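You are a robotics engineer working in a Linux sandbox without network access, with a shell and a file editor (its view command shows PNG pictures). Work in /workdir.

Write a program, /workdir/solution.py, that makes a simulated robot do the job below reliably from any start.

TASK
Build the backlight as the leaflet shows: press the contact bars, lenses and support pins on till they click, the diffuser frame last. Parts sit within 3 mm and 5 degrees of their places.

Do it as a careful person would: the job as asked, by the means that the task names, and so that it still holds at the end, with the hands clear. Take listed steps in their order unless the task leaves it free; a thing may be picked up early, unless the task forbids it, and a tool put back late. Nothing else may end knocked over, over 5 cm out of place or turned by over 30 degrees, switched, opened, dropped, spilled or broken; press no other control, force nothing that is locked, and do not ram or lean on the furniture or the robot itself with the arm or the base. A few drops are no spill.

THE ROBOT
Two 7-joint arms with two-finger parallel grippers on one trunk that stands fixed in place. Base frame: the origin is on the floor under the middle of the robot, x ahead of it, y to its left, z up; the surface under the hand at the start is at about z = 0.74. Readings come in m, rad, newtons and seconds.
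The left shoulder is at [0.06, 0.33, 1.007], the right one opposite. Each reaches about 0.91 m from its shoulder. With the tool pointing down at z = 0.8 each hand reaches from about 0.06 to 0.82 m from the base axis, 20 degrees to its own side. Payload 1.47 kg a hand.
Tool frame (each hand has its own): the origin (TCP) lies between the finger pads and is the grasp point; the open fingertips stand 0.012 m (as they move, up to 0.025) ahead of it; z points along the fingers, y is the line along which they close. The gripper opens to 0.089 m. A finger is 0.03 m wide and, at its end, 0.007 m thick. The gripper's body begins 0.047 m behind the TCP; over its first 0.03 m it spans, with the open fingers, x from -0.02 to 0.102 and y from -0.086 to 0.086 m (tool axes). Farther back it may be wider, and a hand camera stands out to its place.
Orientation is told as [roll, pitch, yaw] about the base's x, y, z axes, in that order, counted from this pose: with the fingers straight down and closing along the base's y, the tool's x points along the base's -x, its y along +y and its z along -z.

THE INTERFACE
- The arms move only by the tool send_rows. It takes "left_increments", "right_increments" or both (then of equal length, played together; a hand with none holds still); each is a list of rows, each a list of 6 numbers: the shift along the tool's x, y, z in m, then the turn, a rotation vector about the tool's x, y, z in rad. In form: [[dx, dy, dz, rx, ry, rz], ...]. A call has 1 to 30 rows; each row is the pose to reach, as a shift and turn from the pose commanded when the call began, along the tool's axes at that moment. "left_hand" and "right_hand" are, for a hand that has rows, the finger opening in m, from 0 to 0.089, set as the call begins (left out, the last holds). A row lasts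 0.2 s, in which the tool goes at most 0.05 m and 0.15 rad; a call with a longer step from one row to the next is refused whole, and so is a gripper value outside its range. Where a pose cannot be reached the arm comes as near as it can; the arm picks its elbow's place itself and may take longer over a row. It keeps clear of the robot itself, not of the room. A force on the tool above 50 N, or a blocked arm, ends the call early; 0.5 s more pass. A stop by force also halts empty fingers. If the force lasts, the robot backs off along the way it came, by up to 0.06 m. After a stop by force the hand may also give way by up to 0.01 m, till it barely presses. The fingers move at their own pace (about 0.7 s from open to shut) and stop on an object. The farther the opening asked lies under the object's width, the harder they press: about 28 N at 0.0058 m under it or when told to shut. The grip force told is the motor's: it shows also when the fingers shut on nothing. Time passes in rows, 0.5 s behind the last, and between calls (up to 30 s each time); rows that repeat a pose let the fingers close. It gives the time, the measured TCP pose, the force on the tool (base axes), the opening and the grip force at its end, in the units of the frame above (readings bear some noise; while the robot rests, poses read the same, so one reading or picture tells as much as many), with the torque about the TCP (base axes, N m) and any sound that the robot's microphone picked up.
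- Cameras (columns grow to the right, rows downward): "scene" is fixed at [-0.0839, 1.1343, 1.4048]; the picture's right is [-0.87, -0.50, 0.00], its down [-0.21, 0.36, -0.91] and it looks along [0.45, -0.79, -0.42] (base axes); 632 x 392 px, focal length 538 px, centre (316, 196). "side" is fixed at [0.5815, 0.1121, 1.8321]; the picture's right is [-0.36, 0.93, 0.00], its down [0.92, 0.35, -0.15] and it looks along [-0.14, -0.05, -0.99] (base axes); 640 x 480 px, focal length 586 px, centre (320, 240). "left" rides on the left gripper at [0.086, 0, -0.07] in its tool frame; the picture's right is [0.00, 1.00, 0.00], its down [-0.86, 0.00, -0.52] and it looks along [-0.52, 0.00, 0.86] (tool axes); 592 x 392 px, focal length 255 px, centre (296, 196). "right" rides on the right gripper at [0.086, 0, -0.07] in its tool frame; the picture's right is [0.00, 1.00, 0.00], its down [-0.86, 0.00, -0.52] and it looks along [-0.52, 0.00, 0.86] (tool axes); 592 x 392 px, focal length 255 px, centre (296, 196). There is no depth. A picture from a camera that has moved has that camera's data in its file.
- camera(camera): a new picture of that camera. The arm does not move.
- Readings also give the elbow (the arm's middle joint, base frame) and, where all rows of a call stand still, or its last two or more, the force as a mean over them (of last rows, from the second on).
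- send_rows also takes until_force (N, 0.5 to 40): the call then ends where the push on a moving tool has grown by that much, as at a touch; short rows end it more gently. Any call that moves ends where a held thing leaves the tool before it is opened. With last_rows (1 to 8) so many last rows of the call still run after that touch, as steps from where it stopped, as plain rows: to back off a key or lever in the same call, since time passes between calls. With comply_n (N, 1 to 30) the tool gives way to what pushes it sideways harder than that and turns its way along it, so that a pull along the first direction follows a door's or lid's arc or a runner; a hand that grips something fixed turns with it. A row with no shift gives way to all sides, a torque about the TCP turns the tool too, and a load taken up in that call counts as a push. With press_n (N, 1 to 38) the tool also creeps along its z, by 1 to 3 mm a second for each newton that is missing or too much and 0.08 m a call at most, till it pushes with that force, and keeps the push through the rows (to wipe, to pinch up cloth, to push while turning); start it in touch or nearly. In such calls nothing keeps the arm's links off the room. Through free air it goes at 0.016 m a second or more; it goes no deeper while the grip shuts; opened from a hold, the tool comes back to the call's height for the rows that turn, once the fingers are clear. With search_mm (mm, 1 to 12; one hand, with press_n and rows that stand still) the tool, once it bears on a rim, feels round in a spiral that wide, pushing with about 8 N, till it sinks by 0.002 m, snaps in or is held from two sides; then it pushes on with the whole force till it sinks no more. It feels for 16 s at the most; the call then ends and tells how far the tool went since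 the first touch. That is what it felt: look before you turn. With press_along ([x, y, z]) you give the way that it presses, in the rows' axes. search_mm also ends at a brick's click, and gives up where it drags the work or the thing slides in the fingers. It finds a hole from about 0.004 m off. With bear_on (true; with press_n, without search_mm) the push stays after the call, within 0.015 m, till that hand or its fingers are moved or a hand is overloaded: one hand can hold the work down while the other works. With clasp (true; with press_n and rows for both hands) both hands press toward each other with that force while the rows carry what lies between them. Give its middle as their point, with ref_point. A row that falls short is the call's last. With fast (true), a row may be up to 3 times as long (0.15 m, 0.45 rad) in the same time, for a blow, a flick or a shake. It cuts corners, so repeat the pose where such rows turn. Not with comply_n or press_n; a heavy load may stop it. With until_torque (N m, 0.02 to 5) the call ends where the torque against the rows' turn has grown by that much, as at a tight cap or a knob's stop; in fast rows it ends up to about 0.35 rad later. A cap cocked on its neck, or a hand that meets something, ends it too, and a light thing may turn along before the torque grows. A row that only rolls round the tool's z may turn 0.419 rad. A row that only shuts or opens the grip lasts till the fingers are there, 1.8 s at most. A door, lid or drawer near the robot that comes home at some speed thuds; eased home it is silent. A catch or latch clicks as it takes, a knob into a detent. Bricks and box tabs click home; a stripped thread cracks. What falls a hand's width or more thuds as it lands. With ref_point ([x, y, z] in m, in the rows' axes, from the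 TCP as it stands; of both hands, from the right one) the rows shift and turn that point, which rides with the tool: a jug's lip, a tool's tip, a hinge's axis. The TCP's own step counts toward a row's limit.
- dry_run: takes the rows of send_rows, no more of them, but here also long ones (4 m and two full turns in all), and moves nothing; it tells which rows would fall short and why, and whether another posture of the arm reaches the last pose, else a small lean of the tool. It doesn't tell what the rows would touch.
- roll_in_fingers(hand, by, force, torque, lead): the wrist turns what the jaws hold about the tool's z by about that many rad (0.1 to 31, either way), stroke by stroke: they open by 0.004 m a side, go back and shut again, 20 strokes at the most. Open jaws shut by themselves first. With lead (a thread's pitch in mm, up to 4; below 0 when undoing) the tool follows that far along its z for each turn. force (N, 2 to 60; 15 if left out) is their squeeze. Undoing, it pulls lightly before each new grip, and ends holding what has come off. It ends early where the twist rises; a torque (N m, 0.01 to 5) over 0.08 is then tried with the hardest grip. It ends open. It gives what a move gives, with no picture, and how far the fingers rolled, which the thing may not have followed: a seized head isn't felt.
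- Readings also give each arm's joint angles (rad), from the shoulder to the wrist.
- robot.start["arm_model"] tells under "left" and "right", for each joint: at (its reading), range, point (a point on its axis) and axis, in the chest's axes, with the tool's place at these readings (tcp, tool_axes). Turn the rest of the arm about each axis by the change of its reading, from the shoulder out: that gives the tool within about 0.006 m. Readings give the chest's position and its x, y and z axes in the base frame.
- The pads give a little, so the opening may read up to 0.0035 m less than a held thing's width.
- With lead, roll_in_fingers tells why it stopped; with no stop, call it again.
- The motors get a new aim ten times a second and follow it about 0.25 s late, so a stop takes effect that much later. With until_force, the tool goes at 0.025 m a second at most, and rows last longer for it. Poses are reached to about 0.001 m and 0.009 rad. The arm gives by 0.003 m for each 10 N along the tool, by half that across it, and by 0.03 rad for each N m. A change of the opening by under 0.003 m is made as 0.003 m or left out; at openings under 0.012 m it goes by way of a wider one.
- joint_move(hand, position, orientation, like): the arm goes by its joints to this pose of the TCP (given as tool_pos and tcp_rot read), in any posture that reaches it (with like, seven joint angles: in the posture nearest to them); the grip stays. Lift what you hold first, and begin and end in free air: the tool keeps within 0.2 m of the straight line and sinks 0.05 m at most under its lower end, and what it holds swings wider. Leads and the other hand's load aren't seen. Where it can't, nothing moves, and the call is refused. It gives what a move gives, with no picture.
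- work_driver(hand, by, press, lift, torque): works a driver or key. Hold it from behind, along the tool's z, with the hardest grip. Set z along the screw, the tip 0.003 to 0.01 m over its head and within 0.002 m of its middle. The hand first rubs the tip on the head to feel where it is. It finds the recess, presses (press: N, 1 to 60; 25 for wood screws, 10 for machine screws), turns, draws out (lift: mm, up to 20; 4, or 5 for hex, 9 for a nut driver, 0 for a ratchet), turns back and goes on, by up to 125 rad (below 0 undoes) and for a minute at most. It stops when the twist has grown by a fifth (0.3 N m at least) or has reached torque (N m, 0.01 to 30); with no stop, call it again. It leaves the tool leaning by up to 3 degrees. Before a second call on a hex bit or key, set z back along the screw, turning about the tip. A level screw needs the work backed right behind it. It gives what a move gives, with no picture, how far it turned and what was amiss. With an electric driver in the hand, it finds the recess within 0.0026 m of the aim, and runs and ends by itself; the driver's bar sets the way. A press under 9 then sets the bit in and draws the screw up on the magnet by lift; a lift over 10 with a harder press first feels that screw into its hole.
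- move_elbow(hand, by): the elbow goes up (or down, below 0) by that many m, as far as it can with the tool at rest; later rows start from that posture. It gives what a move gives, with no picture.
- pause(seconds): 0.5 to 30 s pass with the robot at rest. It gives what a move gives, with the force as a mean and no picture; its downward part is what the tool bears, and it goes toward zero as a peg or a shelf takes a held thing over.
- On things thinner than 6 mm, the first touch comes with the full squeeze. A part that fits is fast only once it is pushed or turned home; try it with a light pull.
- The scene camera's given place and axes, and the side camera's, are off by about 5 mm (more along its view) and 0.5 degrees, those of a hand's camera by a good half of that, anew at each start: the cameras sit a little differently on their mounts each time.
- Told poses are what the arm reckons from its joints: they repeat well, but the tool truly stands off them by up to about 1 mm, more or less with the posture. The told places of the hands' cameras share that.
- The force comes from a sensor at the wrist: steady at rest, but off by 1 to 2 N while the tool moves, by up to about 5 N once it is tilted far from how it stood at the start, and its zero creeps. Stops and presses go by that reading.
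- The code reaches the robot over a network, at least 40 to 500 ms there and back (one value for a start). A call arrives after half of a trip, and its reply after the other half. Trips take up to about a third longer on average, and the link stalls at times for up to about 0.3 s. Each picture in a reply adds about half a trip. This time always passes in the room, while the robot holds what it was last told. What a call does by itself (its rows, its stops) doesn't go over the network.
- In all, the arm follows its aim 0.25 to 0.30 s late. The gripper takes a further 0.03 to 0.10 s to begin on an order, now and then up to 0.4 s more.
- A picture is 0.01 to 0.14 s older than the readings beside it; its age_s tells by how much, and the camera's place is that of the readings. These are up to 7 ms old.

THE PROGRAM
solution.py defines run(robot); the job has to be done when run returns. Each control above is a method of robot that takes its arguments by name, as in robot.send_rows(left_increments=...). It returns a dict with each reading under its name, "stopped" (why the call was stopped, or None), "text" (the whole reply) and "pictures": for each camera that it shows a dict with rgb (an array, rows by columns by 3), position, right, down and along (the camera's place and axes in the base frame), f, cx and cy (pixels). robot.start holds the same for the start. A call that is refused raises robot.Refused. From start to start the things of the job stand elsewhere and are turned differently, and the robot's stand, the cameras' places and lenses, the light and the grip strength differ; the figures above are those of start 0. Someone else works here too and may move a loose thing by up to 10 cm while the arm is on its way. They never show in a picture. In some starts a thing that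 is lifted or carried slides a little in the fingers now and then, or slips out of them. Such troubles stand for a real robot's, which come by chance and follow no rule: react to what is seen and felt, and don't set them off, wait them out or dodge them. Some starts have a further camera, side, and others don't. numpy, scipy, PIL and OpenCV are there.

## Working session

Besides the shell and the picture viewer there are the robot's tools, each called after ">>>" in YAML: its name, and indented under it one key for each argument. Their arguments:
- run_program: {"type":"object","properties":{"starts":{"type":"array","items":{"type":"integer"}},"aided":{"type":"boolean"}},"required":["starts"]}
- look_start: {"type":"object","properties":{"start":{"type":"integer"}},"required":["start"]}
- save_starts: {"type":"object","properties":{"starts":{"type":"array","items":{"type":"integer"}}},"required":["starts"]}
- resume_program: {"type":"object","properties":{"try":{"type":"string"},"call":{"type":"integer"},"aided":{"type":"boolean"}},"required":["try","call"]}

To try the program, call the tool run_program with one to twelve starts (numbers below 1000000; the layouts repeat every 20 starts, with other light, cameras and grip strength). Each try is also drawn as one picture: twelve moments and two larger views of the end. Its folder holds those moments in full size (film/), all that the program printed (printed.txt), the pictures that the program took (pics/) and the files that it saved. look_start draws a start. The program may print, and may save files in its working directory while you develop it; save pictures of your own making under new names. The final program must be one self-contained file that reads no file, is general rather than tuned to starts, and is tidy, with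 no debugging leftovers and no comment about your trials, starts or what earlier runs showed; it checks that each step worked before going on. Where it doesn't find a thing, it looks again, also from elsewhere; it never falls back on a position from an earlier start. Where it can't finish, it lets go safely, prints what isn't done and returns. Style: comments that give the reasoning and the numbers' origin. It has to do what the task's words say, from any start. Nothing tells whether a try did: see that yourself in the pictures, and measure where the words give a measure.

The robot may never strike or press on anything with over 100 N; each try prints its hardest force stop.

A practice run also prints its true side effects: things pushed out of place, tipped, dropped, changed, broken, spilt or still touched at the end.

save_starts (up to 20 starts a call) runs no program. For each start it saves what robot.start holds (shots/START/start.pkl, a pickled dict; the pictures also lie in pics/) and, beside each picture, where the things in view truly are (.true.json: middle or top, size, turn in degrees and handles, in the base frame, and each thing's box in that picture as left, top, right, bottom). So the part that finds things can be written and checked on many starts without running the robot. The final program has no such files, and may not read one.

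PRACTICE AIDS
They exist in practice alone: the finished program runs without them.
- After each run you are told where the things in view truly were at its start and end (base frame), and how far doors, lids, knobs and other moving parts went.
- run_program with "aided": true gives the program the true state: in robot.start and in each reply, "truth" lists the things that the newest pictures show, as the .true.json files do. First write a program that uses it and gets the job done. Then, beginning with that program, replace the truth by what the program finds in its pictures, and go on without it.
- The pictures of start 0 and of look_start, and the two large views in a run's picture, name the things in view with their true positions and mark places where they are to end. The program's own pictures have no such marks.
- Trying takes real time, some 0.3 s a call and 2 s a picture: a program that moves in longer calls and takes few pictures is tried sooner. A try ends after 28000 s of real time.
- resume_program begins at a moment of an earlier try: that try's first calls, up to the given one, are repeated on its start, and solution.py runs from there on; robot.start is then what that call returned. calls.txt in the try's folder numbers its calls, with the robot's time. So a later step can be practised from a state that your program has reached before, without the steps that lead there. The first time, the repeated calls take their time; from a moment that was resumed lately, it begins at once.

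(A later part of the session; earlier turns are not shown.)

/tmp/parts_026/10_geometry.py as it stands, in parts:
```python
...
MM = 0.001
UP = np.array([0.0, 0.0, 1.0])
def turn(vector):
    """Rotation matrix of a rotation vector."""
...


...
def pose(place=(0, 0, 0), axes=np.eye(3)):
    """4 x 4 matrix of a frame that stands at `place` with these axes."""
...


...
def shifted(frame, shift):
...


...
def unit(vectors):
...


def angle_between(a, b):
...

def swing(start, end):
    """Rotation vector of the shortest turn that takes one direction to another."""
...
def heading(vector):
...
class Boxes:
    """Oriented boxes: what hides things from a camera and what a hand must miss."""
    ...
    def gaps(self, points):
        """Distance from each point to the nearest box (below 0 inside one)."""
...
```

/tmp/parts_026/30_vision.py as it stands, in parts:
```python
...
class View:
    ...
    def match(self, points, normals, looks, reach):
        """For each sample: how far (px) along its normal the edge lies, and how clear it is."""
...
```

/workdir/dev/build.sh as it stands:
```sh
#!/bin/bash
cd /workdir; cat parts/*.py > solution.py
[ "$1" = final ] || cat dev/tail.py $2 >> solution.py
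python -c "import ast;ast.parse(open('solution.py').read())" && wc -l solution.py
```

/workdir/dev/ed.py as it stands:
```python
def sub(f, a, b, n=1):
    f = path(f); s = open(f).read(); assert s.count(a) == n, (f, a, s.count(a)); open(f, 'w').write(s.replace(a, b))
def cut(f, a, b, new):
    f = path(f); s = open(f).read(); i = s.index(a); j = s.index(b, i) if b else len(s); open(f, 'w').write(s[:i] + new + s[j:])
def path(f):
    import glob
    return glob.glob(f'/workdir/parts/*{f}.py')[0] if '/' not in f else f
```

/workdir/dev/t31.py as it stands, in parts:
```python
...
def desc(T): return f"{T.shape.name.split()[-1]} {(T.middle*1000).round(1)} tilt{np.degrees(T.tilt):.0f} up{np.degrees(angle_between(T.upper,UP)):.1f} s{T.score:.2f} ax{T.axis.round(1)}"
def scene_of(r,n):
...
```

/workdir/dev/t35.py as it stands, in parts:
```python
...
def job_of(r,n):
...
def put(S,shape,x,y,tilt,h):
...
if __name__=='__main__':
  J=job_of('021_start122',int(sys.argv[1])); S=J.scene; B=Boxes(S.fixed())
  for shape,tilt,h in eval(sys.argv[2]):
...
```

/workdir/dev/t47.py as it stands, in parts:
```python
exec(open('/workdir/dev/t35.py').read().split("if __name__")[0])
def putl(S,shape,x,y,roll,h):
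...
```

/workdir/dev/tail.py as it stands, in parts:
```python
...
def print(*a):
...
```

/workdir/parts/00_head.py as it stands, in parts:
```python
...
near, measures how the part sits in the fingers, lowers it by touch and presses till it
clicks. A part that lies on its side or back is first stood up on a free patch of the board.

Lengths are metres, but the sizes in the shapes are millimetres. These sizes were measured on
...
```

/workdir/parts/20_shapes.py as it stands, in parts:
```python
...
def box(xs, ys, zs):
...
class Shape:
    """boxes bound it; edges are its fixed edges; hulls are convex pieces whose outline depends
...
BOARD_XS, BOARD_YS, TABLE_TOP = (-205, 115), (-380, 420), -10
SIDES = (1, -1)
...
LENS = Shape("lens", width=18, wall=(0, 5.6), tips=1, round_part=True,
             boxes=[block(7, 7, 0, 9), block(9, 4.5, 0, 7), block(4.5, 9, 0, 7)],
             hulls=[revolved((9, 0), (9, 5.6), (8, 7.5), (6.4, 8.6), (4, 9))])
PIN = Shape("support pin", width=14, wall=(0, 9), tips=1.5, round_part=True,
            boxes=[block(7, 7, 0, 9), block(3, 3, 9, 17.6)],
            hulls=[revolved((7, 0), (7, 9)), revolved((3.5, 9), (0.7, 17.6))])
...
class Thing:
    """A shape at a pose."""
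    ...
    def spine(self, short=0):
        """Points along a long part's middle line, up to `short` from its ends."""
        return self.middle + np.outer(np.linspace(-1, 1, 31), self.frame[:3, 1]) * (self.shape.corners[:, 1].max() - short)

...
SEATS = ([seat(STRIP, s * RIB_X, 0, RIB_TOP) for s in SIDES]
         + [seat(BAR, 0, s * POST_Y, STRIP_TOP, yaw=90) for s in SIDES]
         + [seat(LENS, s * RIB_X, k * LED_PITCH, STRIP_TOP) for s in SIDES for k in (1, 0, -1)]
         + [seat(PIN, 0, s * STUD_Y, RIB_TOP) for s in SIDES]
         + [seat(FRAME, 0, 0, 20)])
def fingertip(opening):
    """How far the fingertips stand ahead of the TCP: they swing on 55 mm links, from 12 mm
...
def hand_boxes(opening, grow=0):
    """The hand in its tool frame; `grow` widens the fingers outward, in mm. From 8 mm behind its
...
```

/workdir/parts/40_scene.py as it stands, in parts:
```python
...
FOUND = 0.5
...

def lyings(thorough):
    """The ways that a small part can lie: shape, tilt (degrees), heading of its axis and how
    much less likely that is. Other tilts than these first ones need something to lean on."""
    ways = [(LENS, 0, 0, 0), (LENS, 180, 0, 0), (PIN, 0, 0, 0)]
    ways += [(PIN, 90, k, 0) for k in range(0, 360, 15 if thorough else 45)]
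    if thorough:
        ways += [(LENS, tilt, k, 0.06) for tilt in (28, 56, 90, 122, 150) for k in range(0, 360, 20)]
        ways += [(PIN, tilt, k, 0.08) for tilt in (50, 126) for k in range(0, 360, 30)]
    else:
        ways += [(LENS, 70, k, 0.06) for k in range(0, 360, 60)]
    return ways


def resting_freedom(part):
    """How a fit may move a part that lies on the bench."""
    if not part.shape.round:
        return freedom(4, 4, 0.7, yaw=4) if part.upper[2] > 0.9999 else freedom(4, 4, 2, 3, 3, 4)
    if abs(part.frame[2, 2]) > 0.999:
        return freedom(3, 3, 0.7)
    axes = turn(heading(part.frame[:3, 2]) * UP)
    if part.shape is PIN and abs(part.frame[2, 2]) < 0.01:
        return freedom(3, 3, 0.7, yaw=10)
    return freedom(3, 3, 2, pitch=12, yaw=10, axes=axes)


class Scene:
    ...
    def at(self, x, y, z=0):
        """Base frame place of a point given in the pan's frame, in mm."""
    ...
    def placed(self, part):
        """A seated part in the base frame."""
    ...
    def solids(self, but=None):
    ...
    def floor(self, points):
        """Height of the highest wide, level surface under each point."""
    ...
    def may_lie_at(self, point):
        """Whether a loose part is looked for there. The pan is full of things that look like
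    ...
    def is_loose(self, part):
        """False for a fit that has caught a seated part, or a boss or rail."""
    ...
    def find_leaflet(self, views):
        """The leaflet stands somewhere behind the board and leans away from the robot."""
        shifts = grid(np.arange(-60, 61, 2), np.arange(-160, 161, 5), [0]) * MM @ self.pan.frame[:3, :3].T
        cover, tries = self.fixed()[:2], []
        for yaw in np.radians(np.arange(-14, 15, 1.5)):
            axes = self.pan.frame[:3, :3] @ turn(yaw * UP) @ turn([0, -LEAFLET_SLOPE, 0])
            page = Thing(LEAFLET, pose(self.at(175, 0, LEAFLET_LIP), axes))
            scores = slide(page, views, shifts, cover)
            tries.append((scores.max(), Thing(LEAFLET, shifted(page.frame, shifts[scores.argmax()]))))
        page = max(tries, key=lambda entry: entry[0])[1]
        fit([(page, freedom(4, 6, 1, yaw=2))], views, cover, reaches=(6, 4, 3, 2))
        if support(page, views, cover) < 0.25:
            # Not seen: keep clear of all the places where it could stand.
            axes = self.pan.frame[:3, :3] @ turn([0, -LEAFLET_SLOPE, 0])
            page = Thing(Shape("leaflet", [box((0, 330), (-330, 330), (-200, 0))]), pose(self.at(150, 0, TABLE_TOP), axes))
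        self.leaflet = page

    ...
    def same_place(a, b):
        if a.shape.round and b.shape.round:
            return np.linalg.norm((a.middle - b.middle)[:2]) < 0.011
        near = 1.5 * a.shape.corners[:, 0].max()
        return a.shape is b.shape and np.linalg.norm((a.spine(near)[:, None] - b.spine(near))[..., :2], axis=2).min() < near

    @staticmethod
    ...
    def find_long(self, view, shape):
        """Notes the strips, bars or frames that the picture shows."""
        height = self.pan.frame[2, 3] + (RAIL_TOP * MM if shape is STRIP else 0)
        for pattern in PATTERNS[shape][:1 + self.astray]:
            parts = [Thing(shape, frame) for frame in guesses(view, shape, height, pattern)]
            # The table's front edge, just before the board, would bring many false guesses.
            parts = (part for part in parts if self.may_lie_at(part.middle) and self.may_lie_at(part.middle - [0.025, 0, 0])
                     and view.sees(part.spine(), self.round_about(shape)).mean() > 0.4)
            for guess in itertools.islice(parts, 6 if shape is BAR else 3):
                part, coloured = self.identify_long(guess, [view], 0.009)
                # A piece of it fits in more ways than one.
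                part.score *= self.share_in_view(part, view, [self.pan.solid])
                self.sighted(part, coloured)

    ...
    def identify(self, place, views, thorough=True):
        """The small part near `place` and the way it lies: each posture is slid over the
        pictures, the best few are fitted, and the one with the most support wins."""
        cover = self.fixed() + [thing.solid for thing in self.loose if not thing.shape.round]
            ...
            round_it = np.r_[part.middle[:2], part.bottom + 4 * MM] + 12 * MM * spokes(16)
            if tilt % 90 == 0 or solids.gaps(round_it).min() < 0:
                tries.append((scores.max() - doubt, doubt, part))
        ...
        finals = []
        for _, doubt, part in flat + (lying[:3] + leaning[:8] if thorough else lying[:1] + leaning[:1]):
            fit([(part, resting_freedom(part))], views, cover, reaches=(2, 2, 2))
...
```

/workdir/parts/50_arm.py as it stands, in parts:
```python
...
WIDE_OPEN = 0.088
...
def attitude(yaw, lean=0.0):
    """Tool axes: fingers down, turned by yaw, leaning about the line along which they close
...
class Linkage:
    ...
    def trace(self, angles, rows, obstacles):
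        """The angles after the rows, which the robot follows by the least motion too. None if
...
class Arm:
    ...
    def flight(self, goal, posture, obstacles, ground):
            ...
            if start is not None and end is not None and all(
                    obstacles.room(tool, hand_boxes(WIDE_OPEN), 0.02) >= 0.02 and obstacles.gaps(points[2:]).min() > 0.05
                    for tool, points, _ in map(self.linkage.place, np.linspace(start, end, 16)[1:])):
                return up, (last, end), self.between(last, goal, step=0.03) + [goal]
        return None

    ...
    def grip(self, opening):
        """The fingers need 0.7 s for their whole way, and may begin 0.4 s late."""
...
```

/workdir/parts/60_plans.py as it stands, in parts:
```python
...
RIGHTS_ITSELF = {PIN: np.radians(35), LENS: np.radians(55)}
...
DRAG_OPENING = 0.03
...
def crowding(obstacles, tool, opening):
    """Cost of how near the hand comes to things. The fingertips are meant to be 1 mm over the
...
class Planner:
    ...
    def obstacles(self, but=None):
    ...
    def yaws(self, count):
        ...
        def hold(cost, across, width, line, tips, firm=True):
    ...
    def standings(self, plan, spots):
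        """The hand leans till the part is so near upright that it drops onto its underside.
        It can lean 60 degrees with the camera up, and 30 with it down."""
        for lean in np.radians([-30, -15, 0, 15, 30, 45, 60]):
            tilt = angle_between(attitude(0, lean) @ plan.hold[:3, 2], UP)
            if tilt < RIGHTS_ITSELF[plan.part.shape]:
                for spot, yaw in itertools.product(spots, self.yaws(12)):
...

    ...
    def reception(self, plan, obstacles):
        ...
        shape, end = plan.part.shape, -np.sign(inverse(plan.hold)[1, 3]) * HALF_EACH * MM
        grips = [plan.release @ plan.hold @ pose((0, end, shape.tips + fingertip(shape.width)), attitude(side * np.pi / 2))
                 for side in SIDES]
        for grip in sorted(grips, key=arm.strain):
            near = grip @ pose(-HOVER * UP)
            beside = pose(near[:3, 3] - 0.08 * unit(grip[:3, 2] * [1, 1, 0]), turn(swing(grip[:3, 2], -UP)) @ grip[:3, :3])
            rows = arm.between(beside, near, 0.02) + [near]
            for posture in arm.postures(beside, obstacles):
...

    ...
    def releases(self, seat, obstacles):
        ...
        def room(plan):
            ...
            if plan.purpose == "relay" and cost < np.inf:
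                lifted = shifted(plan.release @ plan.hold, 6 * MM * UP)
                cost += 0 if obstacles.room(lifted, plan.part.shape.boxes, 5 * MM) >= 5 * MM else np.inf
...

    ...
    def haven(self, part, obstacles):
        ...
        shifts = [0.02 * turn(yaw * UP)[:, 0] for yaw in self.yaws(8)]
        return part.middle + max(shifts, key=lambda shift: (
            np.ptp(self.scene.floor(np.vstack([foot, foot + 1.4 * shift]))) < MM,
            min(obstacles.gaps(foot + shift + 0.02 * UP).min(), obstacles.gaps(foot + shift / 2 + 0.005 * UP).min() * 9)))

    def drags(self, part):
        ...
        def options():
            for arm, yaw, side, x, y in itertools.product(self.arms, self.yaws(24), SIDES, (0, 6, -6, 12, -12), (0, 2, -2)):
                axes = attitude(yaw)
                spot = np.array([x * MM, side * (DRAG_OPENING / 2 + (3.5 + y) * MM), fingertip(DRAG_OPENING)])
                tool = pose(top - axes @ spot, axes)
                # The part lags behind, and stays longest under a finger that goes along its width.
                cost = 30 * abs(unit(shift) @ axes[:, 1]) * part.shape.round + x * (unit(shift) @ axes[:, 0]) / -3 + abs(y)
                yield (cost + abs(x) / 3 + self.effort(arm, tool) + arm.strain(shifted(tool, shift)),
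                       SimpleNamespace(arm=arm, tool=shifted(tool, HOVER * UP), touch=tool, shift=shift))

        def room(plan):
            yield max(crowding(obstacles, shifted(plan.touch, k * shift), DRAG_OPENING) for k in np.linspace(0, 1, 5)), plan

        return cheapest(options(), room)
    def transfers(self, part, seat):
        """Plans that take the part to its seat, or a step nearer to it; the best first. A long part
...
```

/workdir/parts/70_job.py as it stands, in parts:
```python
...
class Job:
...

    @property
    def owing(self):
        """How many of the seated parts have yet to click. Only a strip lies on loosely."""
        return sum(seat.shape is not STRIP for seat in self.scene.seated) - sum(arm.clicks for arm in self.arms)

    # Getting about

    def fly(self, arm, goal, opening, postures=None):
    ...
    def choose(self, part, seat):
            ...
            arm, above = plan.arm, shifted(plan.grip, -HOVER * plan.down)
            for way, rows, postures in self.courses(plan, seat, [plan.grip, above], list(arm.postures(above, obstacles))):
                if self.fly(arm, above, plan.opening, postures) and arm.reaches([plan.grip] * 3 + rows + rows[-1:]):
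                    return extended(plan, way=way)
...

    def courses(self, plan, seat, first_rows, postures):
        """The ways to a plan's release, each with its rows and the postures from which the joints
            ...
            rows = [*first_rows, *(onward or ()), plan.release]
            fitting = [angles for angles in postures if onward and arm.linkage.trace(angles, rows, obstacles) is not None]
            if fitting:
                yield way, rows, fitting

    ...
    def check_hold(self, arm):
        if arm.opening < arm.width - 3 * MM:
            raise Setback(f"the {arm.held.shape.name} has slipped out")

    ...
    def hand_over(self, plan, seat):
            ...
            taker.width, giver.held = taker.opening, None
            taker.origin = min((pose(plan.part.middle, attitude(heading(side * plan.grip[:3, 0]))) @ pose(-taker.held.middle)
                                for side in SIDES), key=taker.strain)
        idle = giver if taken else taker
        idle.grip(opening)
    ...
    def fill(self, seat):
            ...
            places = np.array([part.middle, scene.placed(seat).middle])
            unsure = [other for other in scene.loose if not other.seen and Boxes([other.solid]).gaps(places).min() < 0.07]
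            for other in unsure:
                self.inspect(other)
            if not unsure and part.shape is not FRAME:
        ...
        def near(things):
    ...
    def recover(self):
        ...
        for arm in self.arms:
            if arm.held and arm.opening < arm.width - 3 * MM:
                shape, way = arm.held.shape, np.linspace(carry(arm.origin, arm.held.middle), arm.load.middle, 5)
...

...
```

View /workdir/pics/m.png

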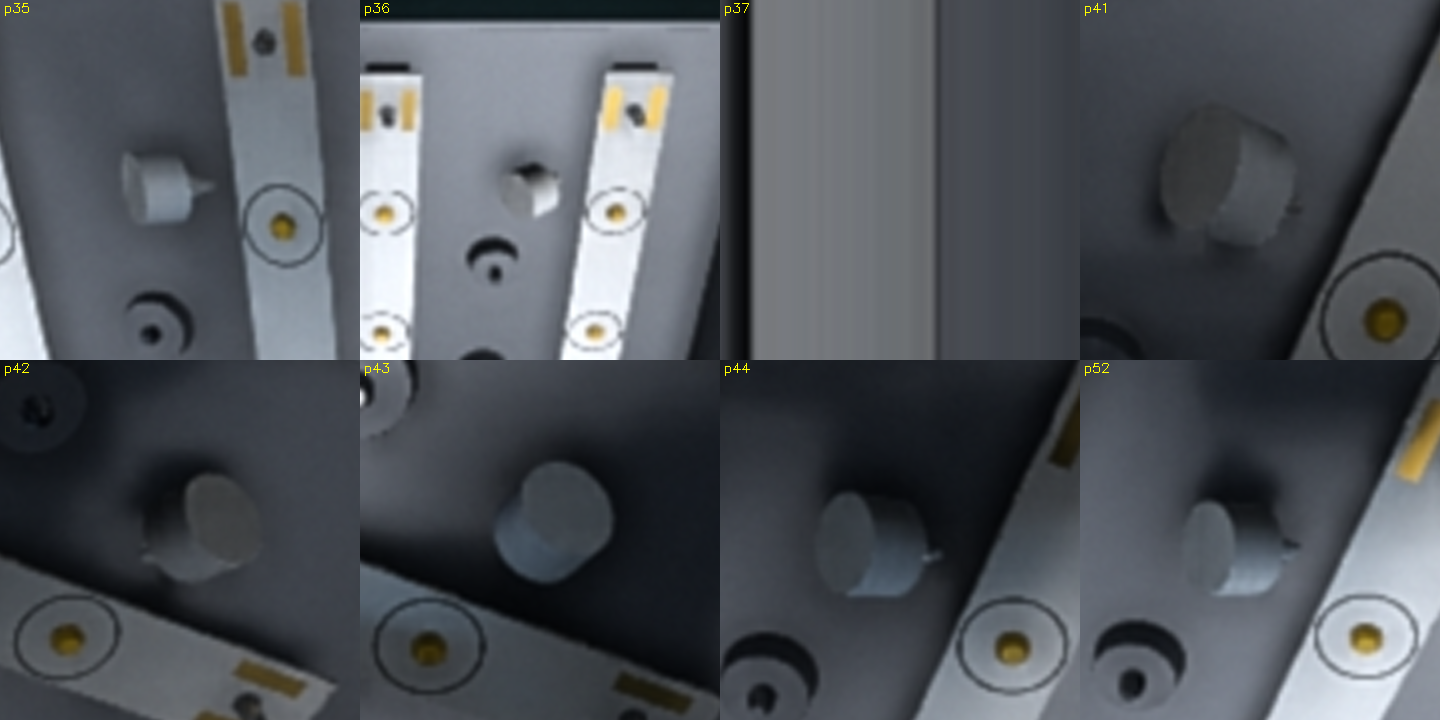

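```bash
cd /workdir; python - <<'E'
exec(open('dev/ed.py').read())
cut('scene','def lyings(thorough):','def resting_freedom','''def lyings(thorough):
    """The ways that a small part can lie: shape, tilt (degrees), heading of its axis and how
    much less likely that is. A pin also rests on its rim and spike, at 126 degrees; the other
    odd tilts need something to lean on."""
    ways = [(LENS, 0, 0, 0), (LENS, 180, 0, 0), (PIN, 0, 0, 0)]
    ways += [(PIN, tilt, k, 0) for tilt in (90, 126) for k in range(0, 360, 15 if thorough else 45)]
    if thorough:
        ways += [(LENS, tilt, k, 0.06) for tilt in (28, 56, 90, 122, 150) for k in range(0, 360, 20)]
        ways += [(PIN, 50, k, 0.08) for k in range(0, 360, 30)]
    else:
        ways += [(LENS, 70, k, 0.06) for k in range(0, 360, 60)]
    return ways


''')
sub('scene','if tilt % 90 == 0 or solids.gaps(round_it).min() < 0:','if not doubt or tilt == 90 or solids.gaps(round_it).min() < 0:')
sub('scene','lying[:3] + leaning[:8] if thorough else lying[:1] + leaning[:1]','lying[:5] + leaning[:8] if thorough else lying[:2] + leaning[:1]')
sub('plans','''        It can lean 60 degrees with the camera up, and 30 with it down."""
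        for lean in np.radians([-30, -15, 0, 15, 30, 45, 60]):
            tilt = angle_between(attitude(0, lean) @ plan.hold[:3, 2], UP)
            if tilt < RIGHTS_ITSELF[plan.part.shape]:''','''        It can lean 60 degrees with the camera up, and 30 with it down. That isn't enough for a
        pin that rests on its spike, which is first laid on its side."""
        on_spike = plan.part.shape is PIN and plan.part.tilt > np.radians(110)
        for lean in np.radians([-30, -15, 0, 15, 30, 45, 60]):
            tilt = angle_between(attitude(0, lean) @ plan.hold[:3, 2], UP)
            if tilt < (np.radians(100) if on_spike else RIGHTS_ITSELF[plan.part.shape]):''')
sub('arm','''    @property
    def load(self):''','''    @property
    def slipped(self):
        """Whether the fingers have closed on the place of what they held."""
        return self.opening < max(self.width - 3 * MM, self.width / 2)

    @property
    def load(self):''')
sub('job','''        if arm.opening < arm.width - 3 * MM:''','''        if arm.slipped:''')
sub('job','''            if arm.held and arm.opening < arm.width - 3 * MM:''','''            if arm.held and arm.slipped:''')
E
python dev/t48.py; grep -l "t126" runs/*/log.txt | head -20; ls dev/t2[0-6].py dev/t3[0-6].py | while read f; do echo $f $(head -1 $f | cut -c1-100); done
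```

```text
35 0.239 [ True] ['pin [ 468.1 -150.2  761.1] tilt127 up126.8 s0'] 13 | direct pin [ 468.1 -150.2  761.2] tilt127 up126.8 s0.62 ax[-0.8  0.1 -0.6]
36 0.297 [ True] ['pin [ 466.  -149.   761.4] tilt122 up121.7 s0'] 4 | direct pin [ 459.6 -152.7  761.5] tilt125 up124.6 s0.52 ax[-0.8  0.  -0.6]
37 0.157 [False] [] 5 | direct lens [ 456.5 -157.5  757.6] tilt0 up0.0 s0.00 ax[0. 0. 1.]
41 0.138 [ True] [] 9 | direct pin [ 456.9 -149.6  760.1] tilt90 up90.0 s0.29 ax[-0.  1.  0.]
42 0.17 [ True] ['pin [ 466.4 -151.5  762.5] tilt123 up123.0 s0'] 8 | direct pin [ 466.4 -151.6  762.3] tilt123 up123.1 s0.61 ax[-0.8  0.  -0.5]
43 0.151 [ True] ['pin [ 467.  -150.7  763.7] tilt126 up125.7 s0'] 7 | direct pin [ 466.9 -150.8  763.6] tilt126 up125.7 s0.79 ax[-0.8  0.  -0.6]
44 0.151 [ True] ['pin [ 466.7 -150.4  762.8] tilt124 up124.2 s0'] 9 | direct pin [ 466.7 -150.4  762.9] tilt124 up124.2 s0.67 ax[-0.8  0.1 -0.6]
52 0.162 [ True] ['pin [ 466.4 -149.8  761.8] tilt125 up124.6 s0'] 6 | direct pin [ 466.5 -150.   762. ] tilt125 up124.5 s0.53 ax[-0.8  0.  -0.6]
pin [ 466.8 -150.7  763.5] tilt124 up124.3 s0.71 ax[-0.8  0.1 -0.6]
pin [ 467.8 -149.8  757.8] tilt0 up0.0 s0.34 ax[0. 0. 1.]
pin [ 466.9 -150.6  763.4] tilt124 up124.3 s0.62 ax[-0.8  0.1 -0.6]
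runs/028_start167/log.txt
runs/029_start163/log.txt
dev/t20.py exec(open('/workdir/dev/lab.py').read())
dev/t21.py exec(open('/workdir/dev/lab.py').read())
dev/t22.py exec(open('/workdir/dev/lab.py').read())
dev/t23.py exec(open('/workdir/dev/lab.py').read())
dev/t24.py exec(open('/workdir/dev/lab.py').read())
dev/t25.py exec(open('/workdir/dev/lab.py').read())
dev/t26.py exec(open('/workdir/dev/lab.py').read())
dev/t30.py exec(open('/workdir/dev/lab.py').read())
dev/t31.py exec(open('/workdir/dev/lab.py').read())
dev/t32.py exec(open('/workdir/dev/t31.py').read().split("if __name__")[0])
dev/t33.py exec(open('/workdir/dev/t31.py').read().split("if __name__")[0])
dev/t34.py exec(open('/workdir/dev/t31.py').read().split("if __name__")[0])
dev/t35.py # planner coverage for small parts that fell into the pan
dev/t36.py exec(open('/workdir/dev/lab.py').read())
```

```bash
cd /workdir; cat > dev/t49.py <<'E'
# regression: identify on all recorded close looks at small parts
exec(open('/workdir/dev/t31.py').read().split("if __name__")[0])
n=bad=fp=nn=0
for r in sorted(sum((glob.glob(f'/workdir/runs/{a}*') for a in sys.argv[1:]),[])):
    S,V=scene_of(r,0); k=0; seated=[]
    for line in open(r+'/log.txt'):
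        m=re.search(r'SEATED \w+ (\[.*?\])',line)
        if m:
            p=np.array(eval(m[1]))*MM; seated.append(min(SEATS,key=lambda s:np.linalg.norm(S.placed(s).middle-p)))
        m=re.search(r'pan (\[.*?\])$',line.strip())
        if m and 'held' in line:
            t=np.array(eval(m[1])); S.pan.frame=pose(t[:3]*MM,turn(np.radians(t[3:])))
        m=re.match(r'\[\d+ p(\d+) .*confirm (lens|pin) (\[.*?\]).*-> (\w+)',line)
        if not m: continue
        S.seated=list(seated); p=int(m[1]); place=np.array(eval(m[3]))*MM; vs=[V[p-2],V[p-1]]
        part=S.identify(place,vs); ok=part.score>FOUND and S.is_loose(part)
        ts=[t for t in vs[1].truth+vs[0].truth if t['name'].endswith(('lens','pin')) and np.linalg.norm((np.array(t['centre'])-place)[:2])<.012]
        if not ts:
            nn+=1
            if ok: fp+=1; print(r[-12:],p,'FALSE',desc(part),'was',m[4])
            continue
        t=ts[0]; n+=1
        if not ok or t['name'].split()[-1]!=part.shape.name.split()[-1] or abs(np.degrees(part.tilt)-t['tilt'])>15:
            bad+=1; print(r[-12:],p,'BAD',desc(part),ok,'true',t['name'],t['tilt'],t['centre'],'was',m[4],flush=True)
print(n,bad,nn,fp)
E
(timeout 560 python dev/t49.py 024 029 > /tmp/a.txt 2>&1 &) ; timeout 560 python dev/t49.py 028_start174 021 > /tmp/b.txt 2>&1; sleep 5; cat /tmp/a.txt /tmp/b.txt | cut -c1-190
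```

```text
028_start174 145 BAD lens [ 518.4 -247.1  761.7] tilt85 up85.0 s0.37 ax[0.3 0.9 0.1] False true led lens 0 [0.516, -0.25, 0.758] was None
44 1 11 0
```

```bash
sleep 45; cat /tmp/a.txt; pgrep -f t49
```

```text
8620
8622
```

```bash
cd /workdir; cat > dev/t50.py <<'E'
exec(open('/workdir/dev/t35.py').read().split("if __name__")[0])
J=job_of('021_start122',10); S=J.scene
for x,y,h in [(-100,-200,0),(-100,-200,90),(0,-180,200),(-5,-56,180),(0,0,0),(0,48,90),(-130,0,45),(-55,0,90),(-55,48,0)]:
    p=put(S,PIN,x,y,126,h); S.loose=[p]; t0=time.time(); plan=next(J.planner.transfers(p,SEATS[10]),None)
    print(x,y,h,plan and (plan.purpose,plan.style,round(np.degrees(angle_between((plan.release@plan.hold)[:3,2],UP)))),round(time.time()-t0,1))
E
python dev/t50.py; cat /tmp/a.txt | cut -c1-190
```

```text
-100 -200 0 ('stand', (0, -11, 0), 66) 4.5
-100 -200 90 ('stand', (0, -11, 0), 66) 4.9
0 -180 200 ('stand', (0, 13.5, 0), 96) 2.5
-5 -56 180 None 3.3
0 0 0 None 14.9
0 48 90 None 19.9
-130 0 45 ('stand', (0, -11, 0), 66) 5.6
-55 0 90 None 1.1
-55 48 0 None 3.4
103 0 22 0
```

```bash
cd /workdir; python - <<'E'
exec(open('dev/ed.py').read())
sub('plans','lifted = shifted(plan.release @ plan.hold, 6 * MM * UP)','lifted = shifted(plan.release @ plan.hold, 9 * MM * UP)')
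E
python dev/t50.py
```

```text
-100 -200 0 ('stand', (0, -11, 0), 66) 4.4
-100 -200 90 ('stand', (0, -11, 0), 66) 4.9
0 -180 200 ('stand', (0, 13.5, 0), 96) 2.4
-5 -56 180 ('relay', (0, -3, 4, 32), 126) 1.1
0 0 0 ('relay', (0, 4, 20), 126) 0.7
0 48 90 ('relay', (0, 13.5, 12), 126) 1.2
-130 0 45 ('stand', (0, -11, 0), 66) 5.5
-55 0 90 None 1.1
-55 48 0 ('relay', (0, 3, 4, 20), 126) 1.1
```

```bash
cd /workdir; dev/build.sh final; python -m pyflakes solution.py 2>&1 | head; awk 'length>120{c++} END{print c" lines >120"}' solution.py; awk 'length>120{print FILENAME":"FNR": "length}' parts/*.py | tr '\n' ' '; python - <<'E'
import ast,re
s=open('/workdir/solution.py').read(); t=ast.parse(s)
names=set()
for n in ast.walk(t):
    if isinstance(n,(ast.FunctionDef,ast.ClassDef)): names.add(n.name)
    if isinstance(n,ast.Name) and isinstance(n.ctx,ast.Store): names.add(n.id)
    if isinstance(n,ast.Attribute) and isinstance(n.ctx,ast.Store): names.add(n.attr)
    if isinstance(n,ast.arg): names.add(n.arg)
print([n for n in sorted(names) if len(re.findall(r'\b'+n+r'\b',s))<2])
E
cat parts/10_geometry.py
```

```text
2538 solution.py
python3.13: No module named pyflakes
15 lines >120
parts/20_shapes.py:199: 123 parts/40_scene.py:270: 123 parts/40_scene.py:369: 124 parts/40_scene.py:451: 124 parts/50_arm.py:226: 121 parts/60_plans.py:265: 123 parts/60_plans.py:269: 123 parts/60_plans.py:356: 122 parts/60_plans.py:367: 124 parts/60_plans.py:372: 123 parts/60_plans.py:377: 124 parts/70_job.py:183: 122 parts/70_job.py:198: 122 parts/70_job.py:307: 125 parts/70_job.py:440: 122 []


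# ---------------------------------------------------------------- geometry

MM = 0.001
UP = np.array([0.0, 0.0, 1.0])


def turn(vector):
    """Rotation matrix of a rotation vector."""
    return cv2.Rodrigues(np.array(vector, float))[0]


def rotation_vector(axes):
    return Rotation.from_matrix(axes).as_rotvec()


def pose(place=(0, 0, 0), axes=np.eye(3)):
    """4 x 4 matrix of a frame that stands at `place` with these axes."""
    frame = np.eye(4)
    frame[:3, :3], frame[:3, 3] = axes, place
    return frame


def carry(frame, points):
    """Points given in `frame`, in the frame's parent."""
    return np.asarray(points) @ frame[:3, :3].T + frame[:3, 3]


def inverse(frame):
    return pose(-frame[:3, :3].T @ frame[:3, 3], frame[:3, :3].T)


def shifted(frame, shift):
    return pose(frame[:3, 3] + shift, frame[:3, :3])


def pivot(point, vector):
    """The motion that turns everything about this point."""
    return pose(point, turn(vector)) @ pose(-point)


def twisted(frame, twist):
    """The frame shifted by twist[:3] and turned about its own origin by twist[3:]."""
    return pose(frame[:3, 3] + twist[:3], turn(twist[3:]) @ frame[:3, :3])


def twist_between(start, end):
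    """The twist that takes one frame to another."""
    return np.r_[end[:3, 3] - start[:3, 3], rotation_vector(end[:3, :3] @ start[:3, :3].T)]


def unit(vectors):
    vectors = np.asarray(vectors, float)
    return vectors / np.maximum(np.linalg.norm(vectors, axis=-1, keepdims=True), 1e-12)


def angle_between(a, b):
    return float(np.arccos(np.clip(unit(a) @ unit(b), -1, 1)))


def swing(start, end):
    """Rotation vector of the shortest turn that takes one direction to another."""
    axis = np.cross(start, end)
    if np.linalg.norm(axis) < 1e-9:
        axis = np.cross(start, [0.6, 0.8, 0.0])
    return unit(axis) * angle_between(start, end)


def heading(vector):
    return float(np.arctan2(vector[1], vector[0]))


def distance(a, b):
    """Distance between the origins of two frames."""
    return float(np.linalg.norm(a[:3, 3] - b[:3, 3]))


def grid(*ranges):
    """All combinations of the given coordinates, one a row."""
    return np.stack(np.meshgrid(*ranges, indexing="ij"), -1).reshape(-1, len(ranges))


class Boxes:
    """Oriented boxes: what hides things from a camera and what a hand must miss."""

    def __init__(self, groups):
        """groups: pairs of a frame and its boxes, each box [low corner, high corner]."""
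        groups = [(frame, boxes) for frame, boxes in groups if len(boxes)]
        self.axes = np.concatenate([np.tile(f[:3, :3], (len(b), 1, 1)) for f, b in groups])
        self.middles = np.concatenate([carry(f, b.mean(1)) for f, b in groups])
        self.halves = np.concatenate([(b[:, 1] - b[:, 0]) / 2 for _, b in groups])

    def _local(self, points):
        return (points[None] - self.middles[:, None]) @ self.axes

    def _gaps(self, points):
        beyond = np.abs(self._local(points)) - self.halves[:, None]
        return np.linalg.norm(np.maximum(beyond, 0), axis=2) + np.minimum(beyond.max(2), 0)

    def gaps(self, points):
        """Distance from each point to the nearest box (below 0 inside one)."""
        return self._gaps(points).min(0)

    def room(self, frame, boxes, enough):
        """Least gap to the given boxes of a frame, `enough` at most. The gap of two boxes is the
        widest one along the 15 axes that can part them."""
        other = Boxes([(frame, boxes)])
        mine, theirs = np.nonzero(self._gaps(other.middles) < np.linalg.norm(other.halves, axis=1) + enough)
        if not len(mine):
            return enough
        a, b = self.axes[mine].transpose(0, 2, 1), other.axes[theirs].transpose(0, 2, 1)
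        ways = np.concatenate([a, b, unit(np.cross(a[:, :, None], b[:, None]).reshape(-1, 9, 3))], 1)
        gaps = (np.abs(ways @ (self.middles[mine] - other.middles[theirs])[..., None])
                - np.abs(ways @ self.axes[mine]) @ self.halves[mine, :, None]
                - np.abs(ways @ other.axes[theirs]) @ other.halves[theirs, :, None])
        return min(enough, float(gaps.max(1).min()))

    def _entries(self, starts, ends):
        """For each ray: the share of its length after which it enters a box; infinite if it doesn't."""
        start = self._local(starts)
        run = self._local(ends) - start
        run[np.abs(run) < 1e-9] = 1e-9
        low = (-self.halves[:, None] - start) / run
        high = (self.halves[:, None] - start) / run
        enter, leave = np.minimum(low, high).max(2), np.maximum(low, high).min(2)
        return np.where((enter < leave) & (leave > 0), enter, np.inf).min(0)

    def hide(self, eye, points):
        """For each point: does a box stand between it and the eye?"""
        # The last 1.5 mm of a ray don't count, or a thing would hide its own edges.
        return self._entries(eye[None], points + 1.5 * MM * unit(eye - points)) < 1

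    def tops(self, points):
        """Height of the highest box at each point's place."""
        feet = points * [1, 1, 0]
        return 2 * (1 - np.minimum(self._entries(feet + 2 * UP, feet), 1))
```

```bash
cd /workdir; python - <<'E'
exec(open('dev/ed.py').read())
sub('shapes','''        return self.middle + np.outer(np.linspace(-1, 1, 31), self.frame[:3, 1]) * (self.shape.corners[:, 1].max() - short)''',
'''        half = self.shape.corners[:, 1].max() - short
        return self.middle + np.outer(np.linspace(-half, half, 31), self.frame[:3, 1])''')
sub('scene','''            page = Thing(Shape("leaflet", [box((0, 330), (-330, 330), (-200, 0))]), pose(self.at(150, 0, TABLE_TOP), axes))''',
'''            anywhere = Shape("leaflet", [box((0, 330), (-330, 330), (-200, 0))])
            page = Thing(anywhere, pose(self.at(150, 0, TABLE_TOP), axes))''')
sub('scene','''        near = 1.5 * a.shape.corners[:, 0].max()
        return a.shape is b.shape and np.linalg.norm((a.spine(near)[:, None] - b.spine(near))[..., :2], axis=2).min() < near''',
'''        near = 1.5 * a.shape.corners[:, 0].max()
        gaps = np.linalg.norm((a.spine(near)[:, None] - b.spine(near))[..., :2], axis=2)
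        return a.shape is b.shape and gaps.min() < near''')
sub('scene','''            parts = (part for part in parts if self.may_lie_at(part.middle) and self.may_lie_at(part.middle - [0.025, 0, 0])
''','''            parts = (part for part in parts
                     if self.may_lie_at(part.middle) and self.may_lie_at(part.middle - [0.025, 0, 0])
''')
sub('arm','''                    obstacles.room(tool, hand_boxes(WIDE_OPEN), 0.02) >= 0.02 and obstacles.gaps(points[2:]).min() > 0.05
''','''                    obstacles.room(tool, hand_boxes(WIDE_OPEN), 0.02) >= 0.02
                    and obstacles.gaps(points[2:]).min() > 0.05
''')
sub('plans','''        grips = [plan.release @ plan.hold @ pose((0, end, shape.tips + fingertip(shape.width)), attitude(side * np.pi / 2))
                 for side in SIDES]
''','''        place = plan.release @ plan.hold @ pose((0, end, shape.tips + fingertip(shape.width)))
        grips = [place @ pose(axes=attitude(side * np.pi / 2)) for side in SIDES]
''')
sub('plans','''            beside = pose(near[:3, 3] - 0.08 * unit(grip[:3, 2] * [1, 1, 0]), turn(swing(grip[:3, 2], -UP)) @ grip[:3, :3])
''','''            level = turn(swing(grip[:3, 2], -UP)) @ grip[:3, :3]
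            beside = pose(near[:3, 3] - 0.08 * unit(grip[:3, 2] * [1, 1, 0]), level)
''')
sub('plans','''        return part.middle + max(shifts, key=lambda shift: (
            np.ptp(self.scene.floor(np.vstack([foot, foot + 1.4 * shift]))) < MM,
            min(obstacles.gaps(foot + shift + 0.02 * UP).min(), obstacles.gaps(foot + shift / 2 + 0.005 * UP).min() * 9)))
''','''
        def merit(shift):
            level = np.ptp(self.scene.floor(np.vstack([foot, foot + 1.4 * shift]))) < MM
            on_the_way = obstacles.gaps(foot + shift / 2 + 0.005 * UP).min()
            return level, min(obstacles.gaps(foot + shift + 0.02 * UP).min(), 9 * on_the_way)

        return part.middle + max(shifts, key=merit)
''')
sub('plans','''            for arm, yaw, side, x, y in itertools.product(self.arms, self.yaws(24), SIDES, (0, 6, -6, 12, -12), (0, 2, -2)):
''','''            for arm, yaw, side, x, y in itertools.product(self.arms, self.yaws(24), SIDES,
                                                          (0, 6, -6, 12, -12), (0, 2, -2)):
''')
sub('plans','''                cost = 30 * abs(unit(shift) @ axes[:, 1]) * part.shape.round + x * (unit(shift) @ axes[:, 0]) / -3 + abs(y)
''','''                along, across, _ = unit(shift) @ axes
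                cost = 30 * abs(across) * part.shape.round - x * along / 3 + abs(y)
''')
sub('plans','''            yield max(crowding(obstacles, shifted(plan.touch, k * shift), DRAG_OPENING) for k in np.linspace(0, 1, 5)), plan
''','''            poses = [shifted(plan.touch, share * shift) for share in np.linspace(0, 1, 7)]
            yield max(crowding(obstacles, tool, DRAG_OPENING) for tool in poses), plan
''')
sub('job','''            for way, rows, postures in self.courses(plan, seat, [plan.grip, above], list(arm.postures(above, obstacles))):
''','''            starts = list(arm.postures(above, obstacles))
            for way, rows, postures in self.courses(plan, seat, [plan.grip, above], starts):
''')
sub('job','''            fitting = [angles for angles in postures if onward and arm.linkage.trace(angles, rows, obstacles) is not None]
''','''            fitting = [angles for angles in postures
                       if onward and arm.linkage.trace(angles, rows, obstacles) is not None]
''')
sub('job','''            taker.origin = min((pose(plan.part.middle, attitude(heading(side * plan.grip[:3, 0]))) @ pose(-taker.held.middle)
                                for side in SIDES), key=taker.strain)
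''','''            places = [pose(plan.part.middle, attitude(heading(side * plan.grip[:3, 0]))) for side in SIDES]
            taker.origin = min((place @ pose(-taker.held.middle) for place in places), key=taker.strain)
''')
sub('job','''            unsure = [other for other in scene.loose if not other.seen and Boxes([other.solid]).gaps(places).min() < 0.07]
''','''            unsure = [other for other in scene.loose
                      if not other.seen and Boxes([other.solid]).gaps(places).min() < 0.07]
''')
sub('head','''clicks. A part that lies on its side or back is first stood up on a free patch of the board.
''','''clicks. A lens or pin that lies on its side or back is first stood up on a free patch of the
board; a strip or bar is turned by passing it from hand to hand. A part that slips from the
fingers is looked for and taken again.
''')
E
dev/build.sh dev; awk 'length>120{print FILENAME":"FNR": "length}' parts/*.py; rm -rf /tmp/parts_030; cp -r parts /tmp/parts_030
```

```text
2630 solution.py
```

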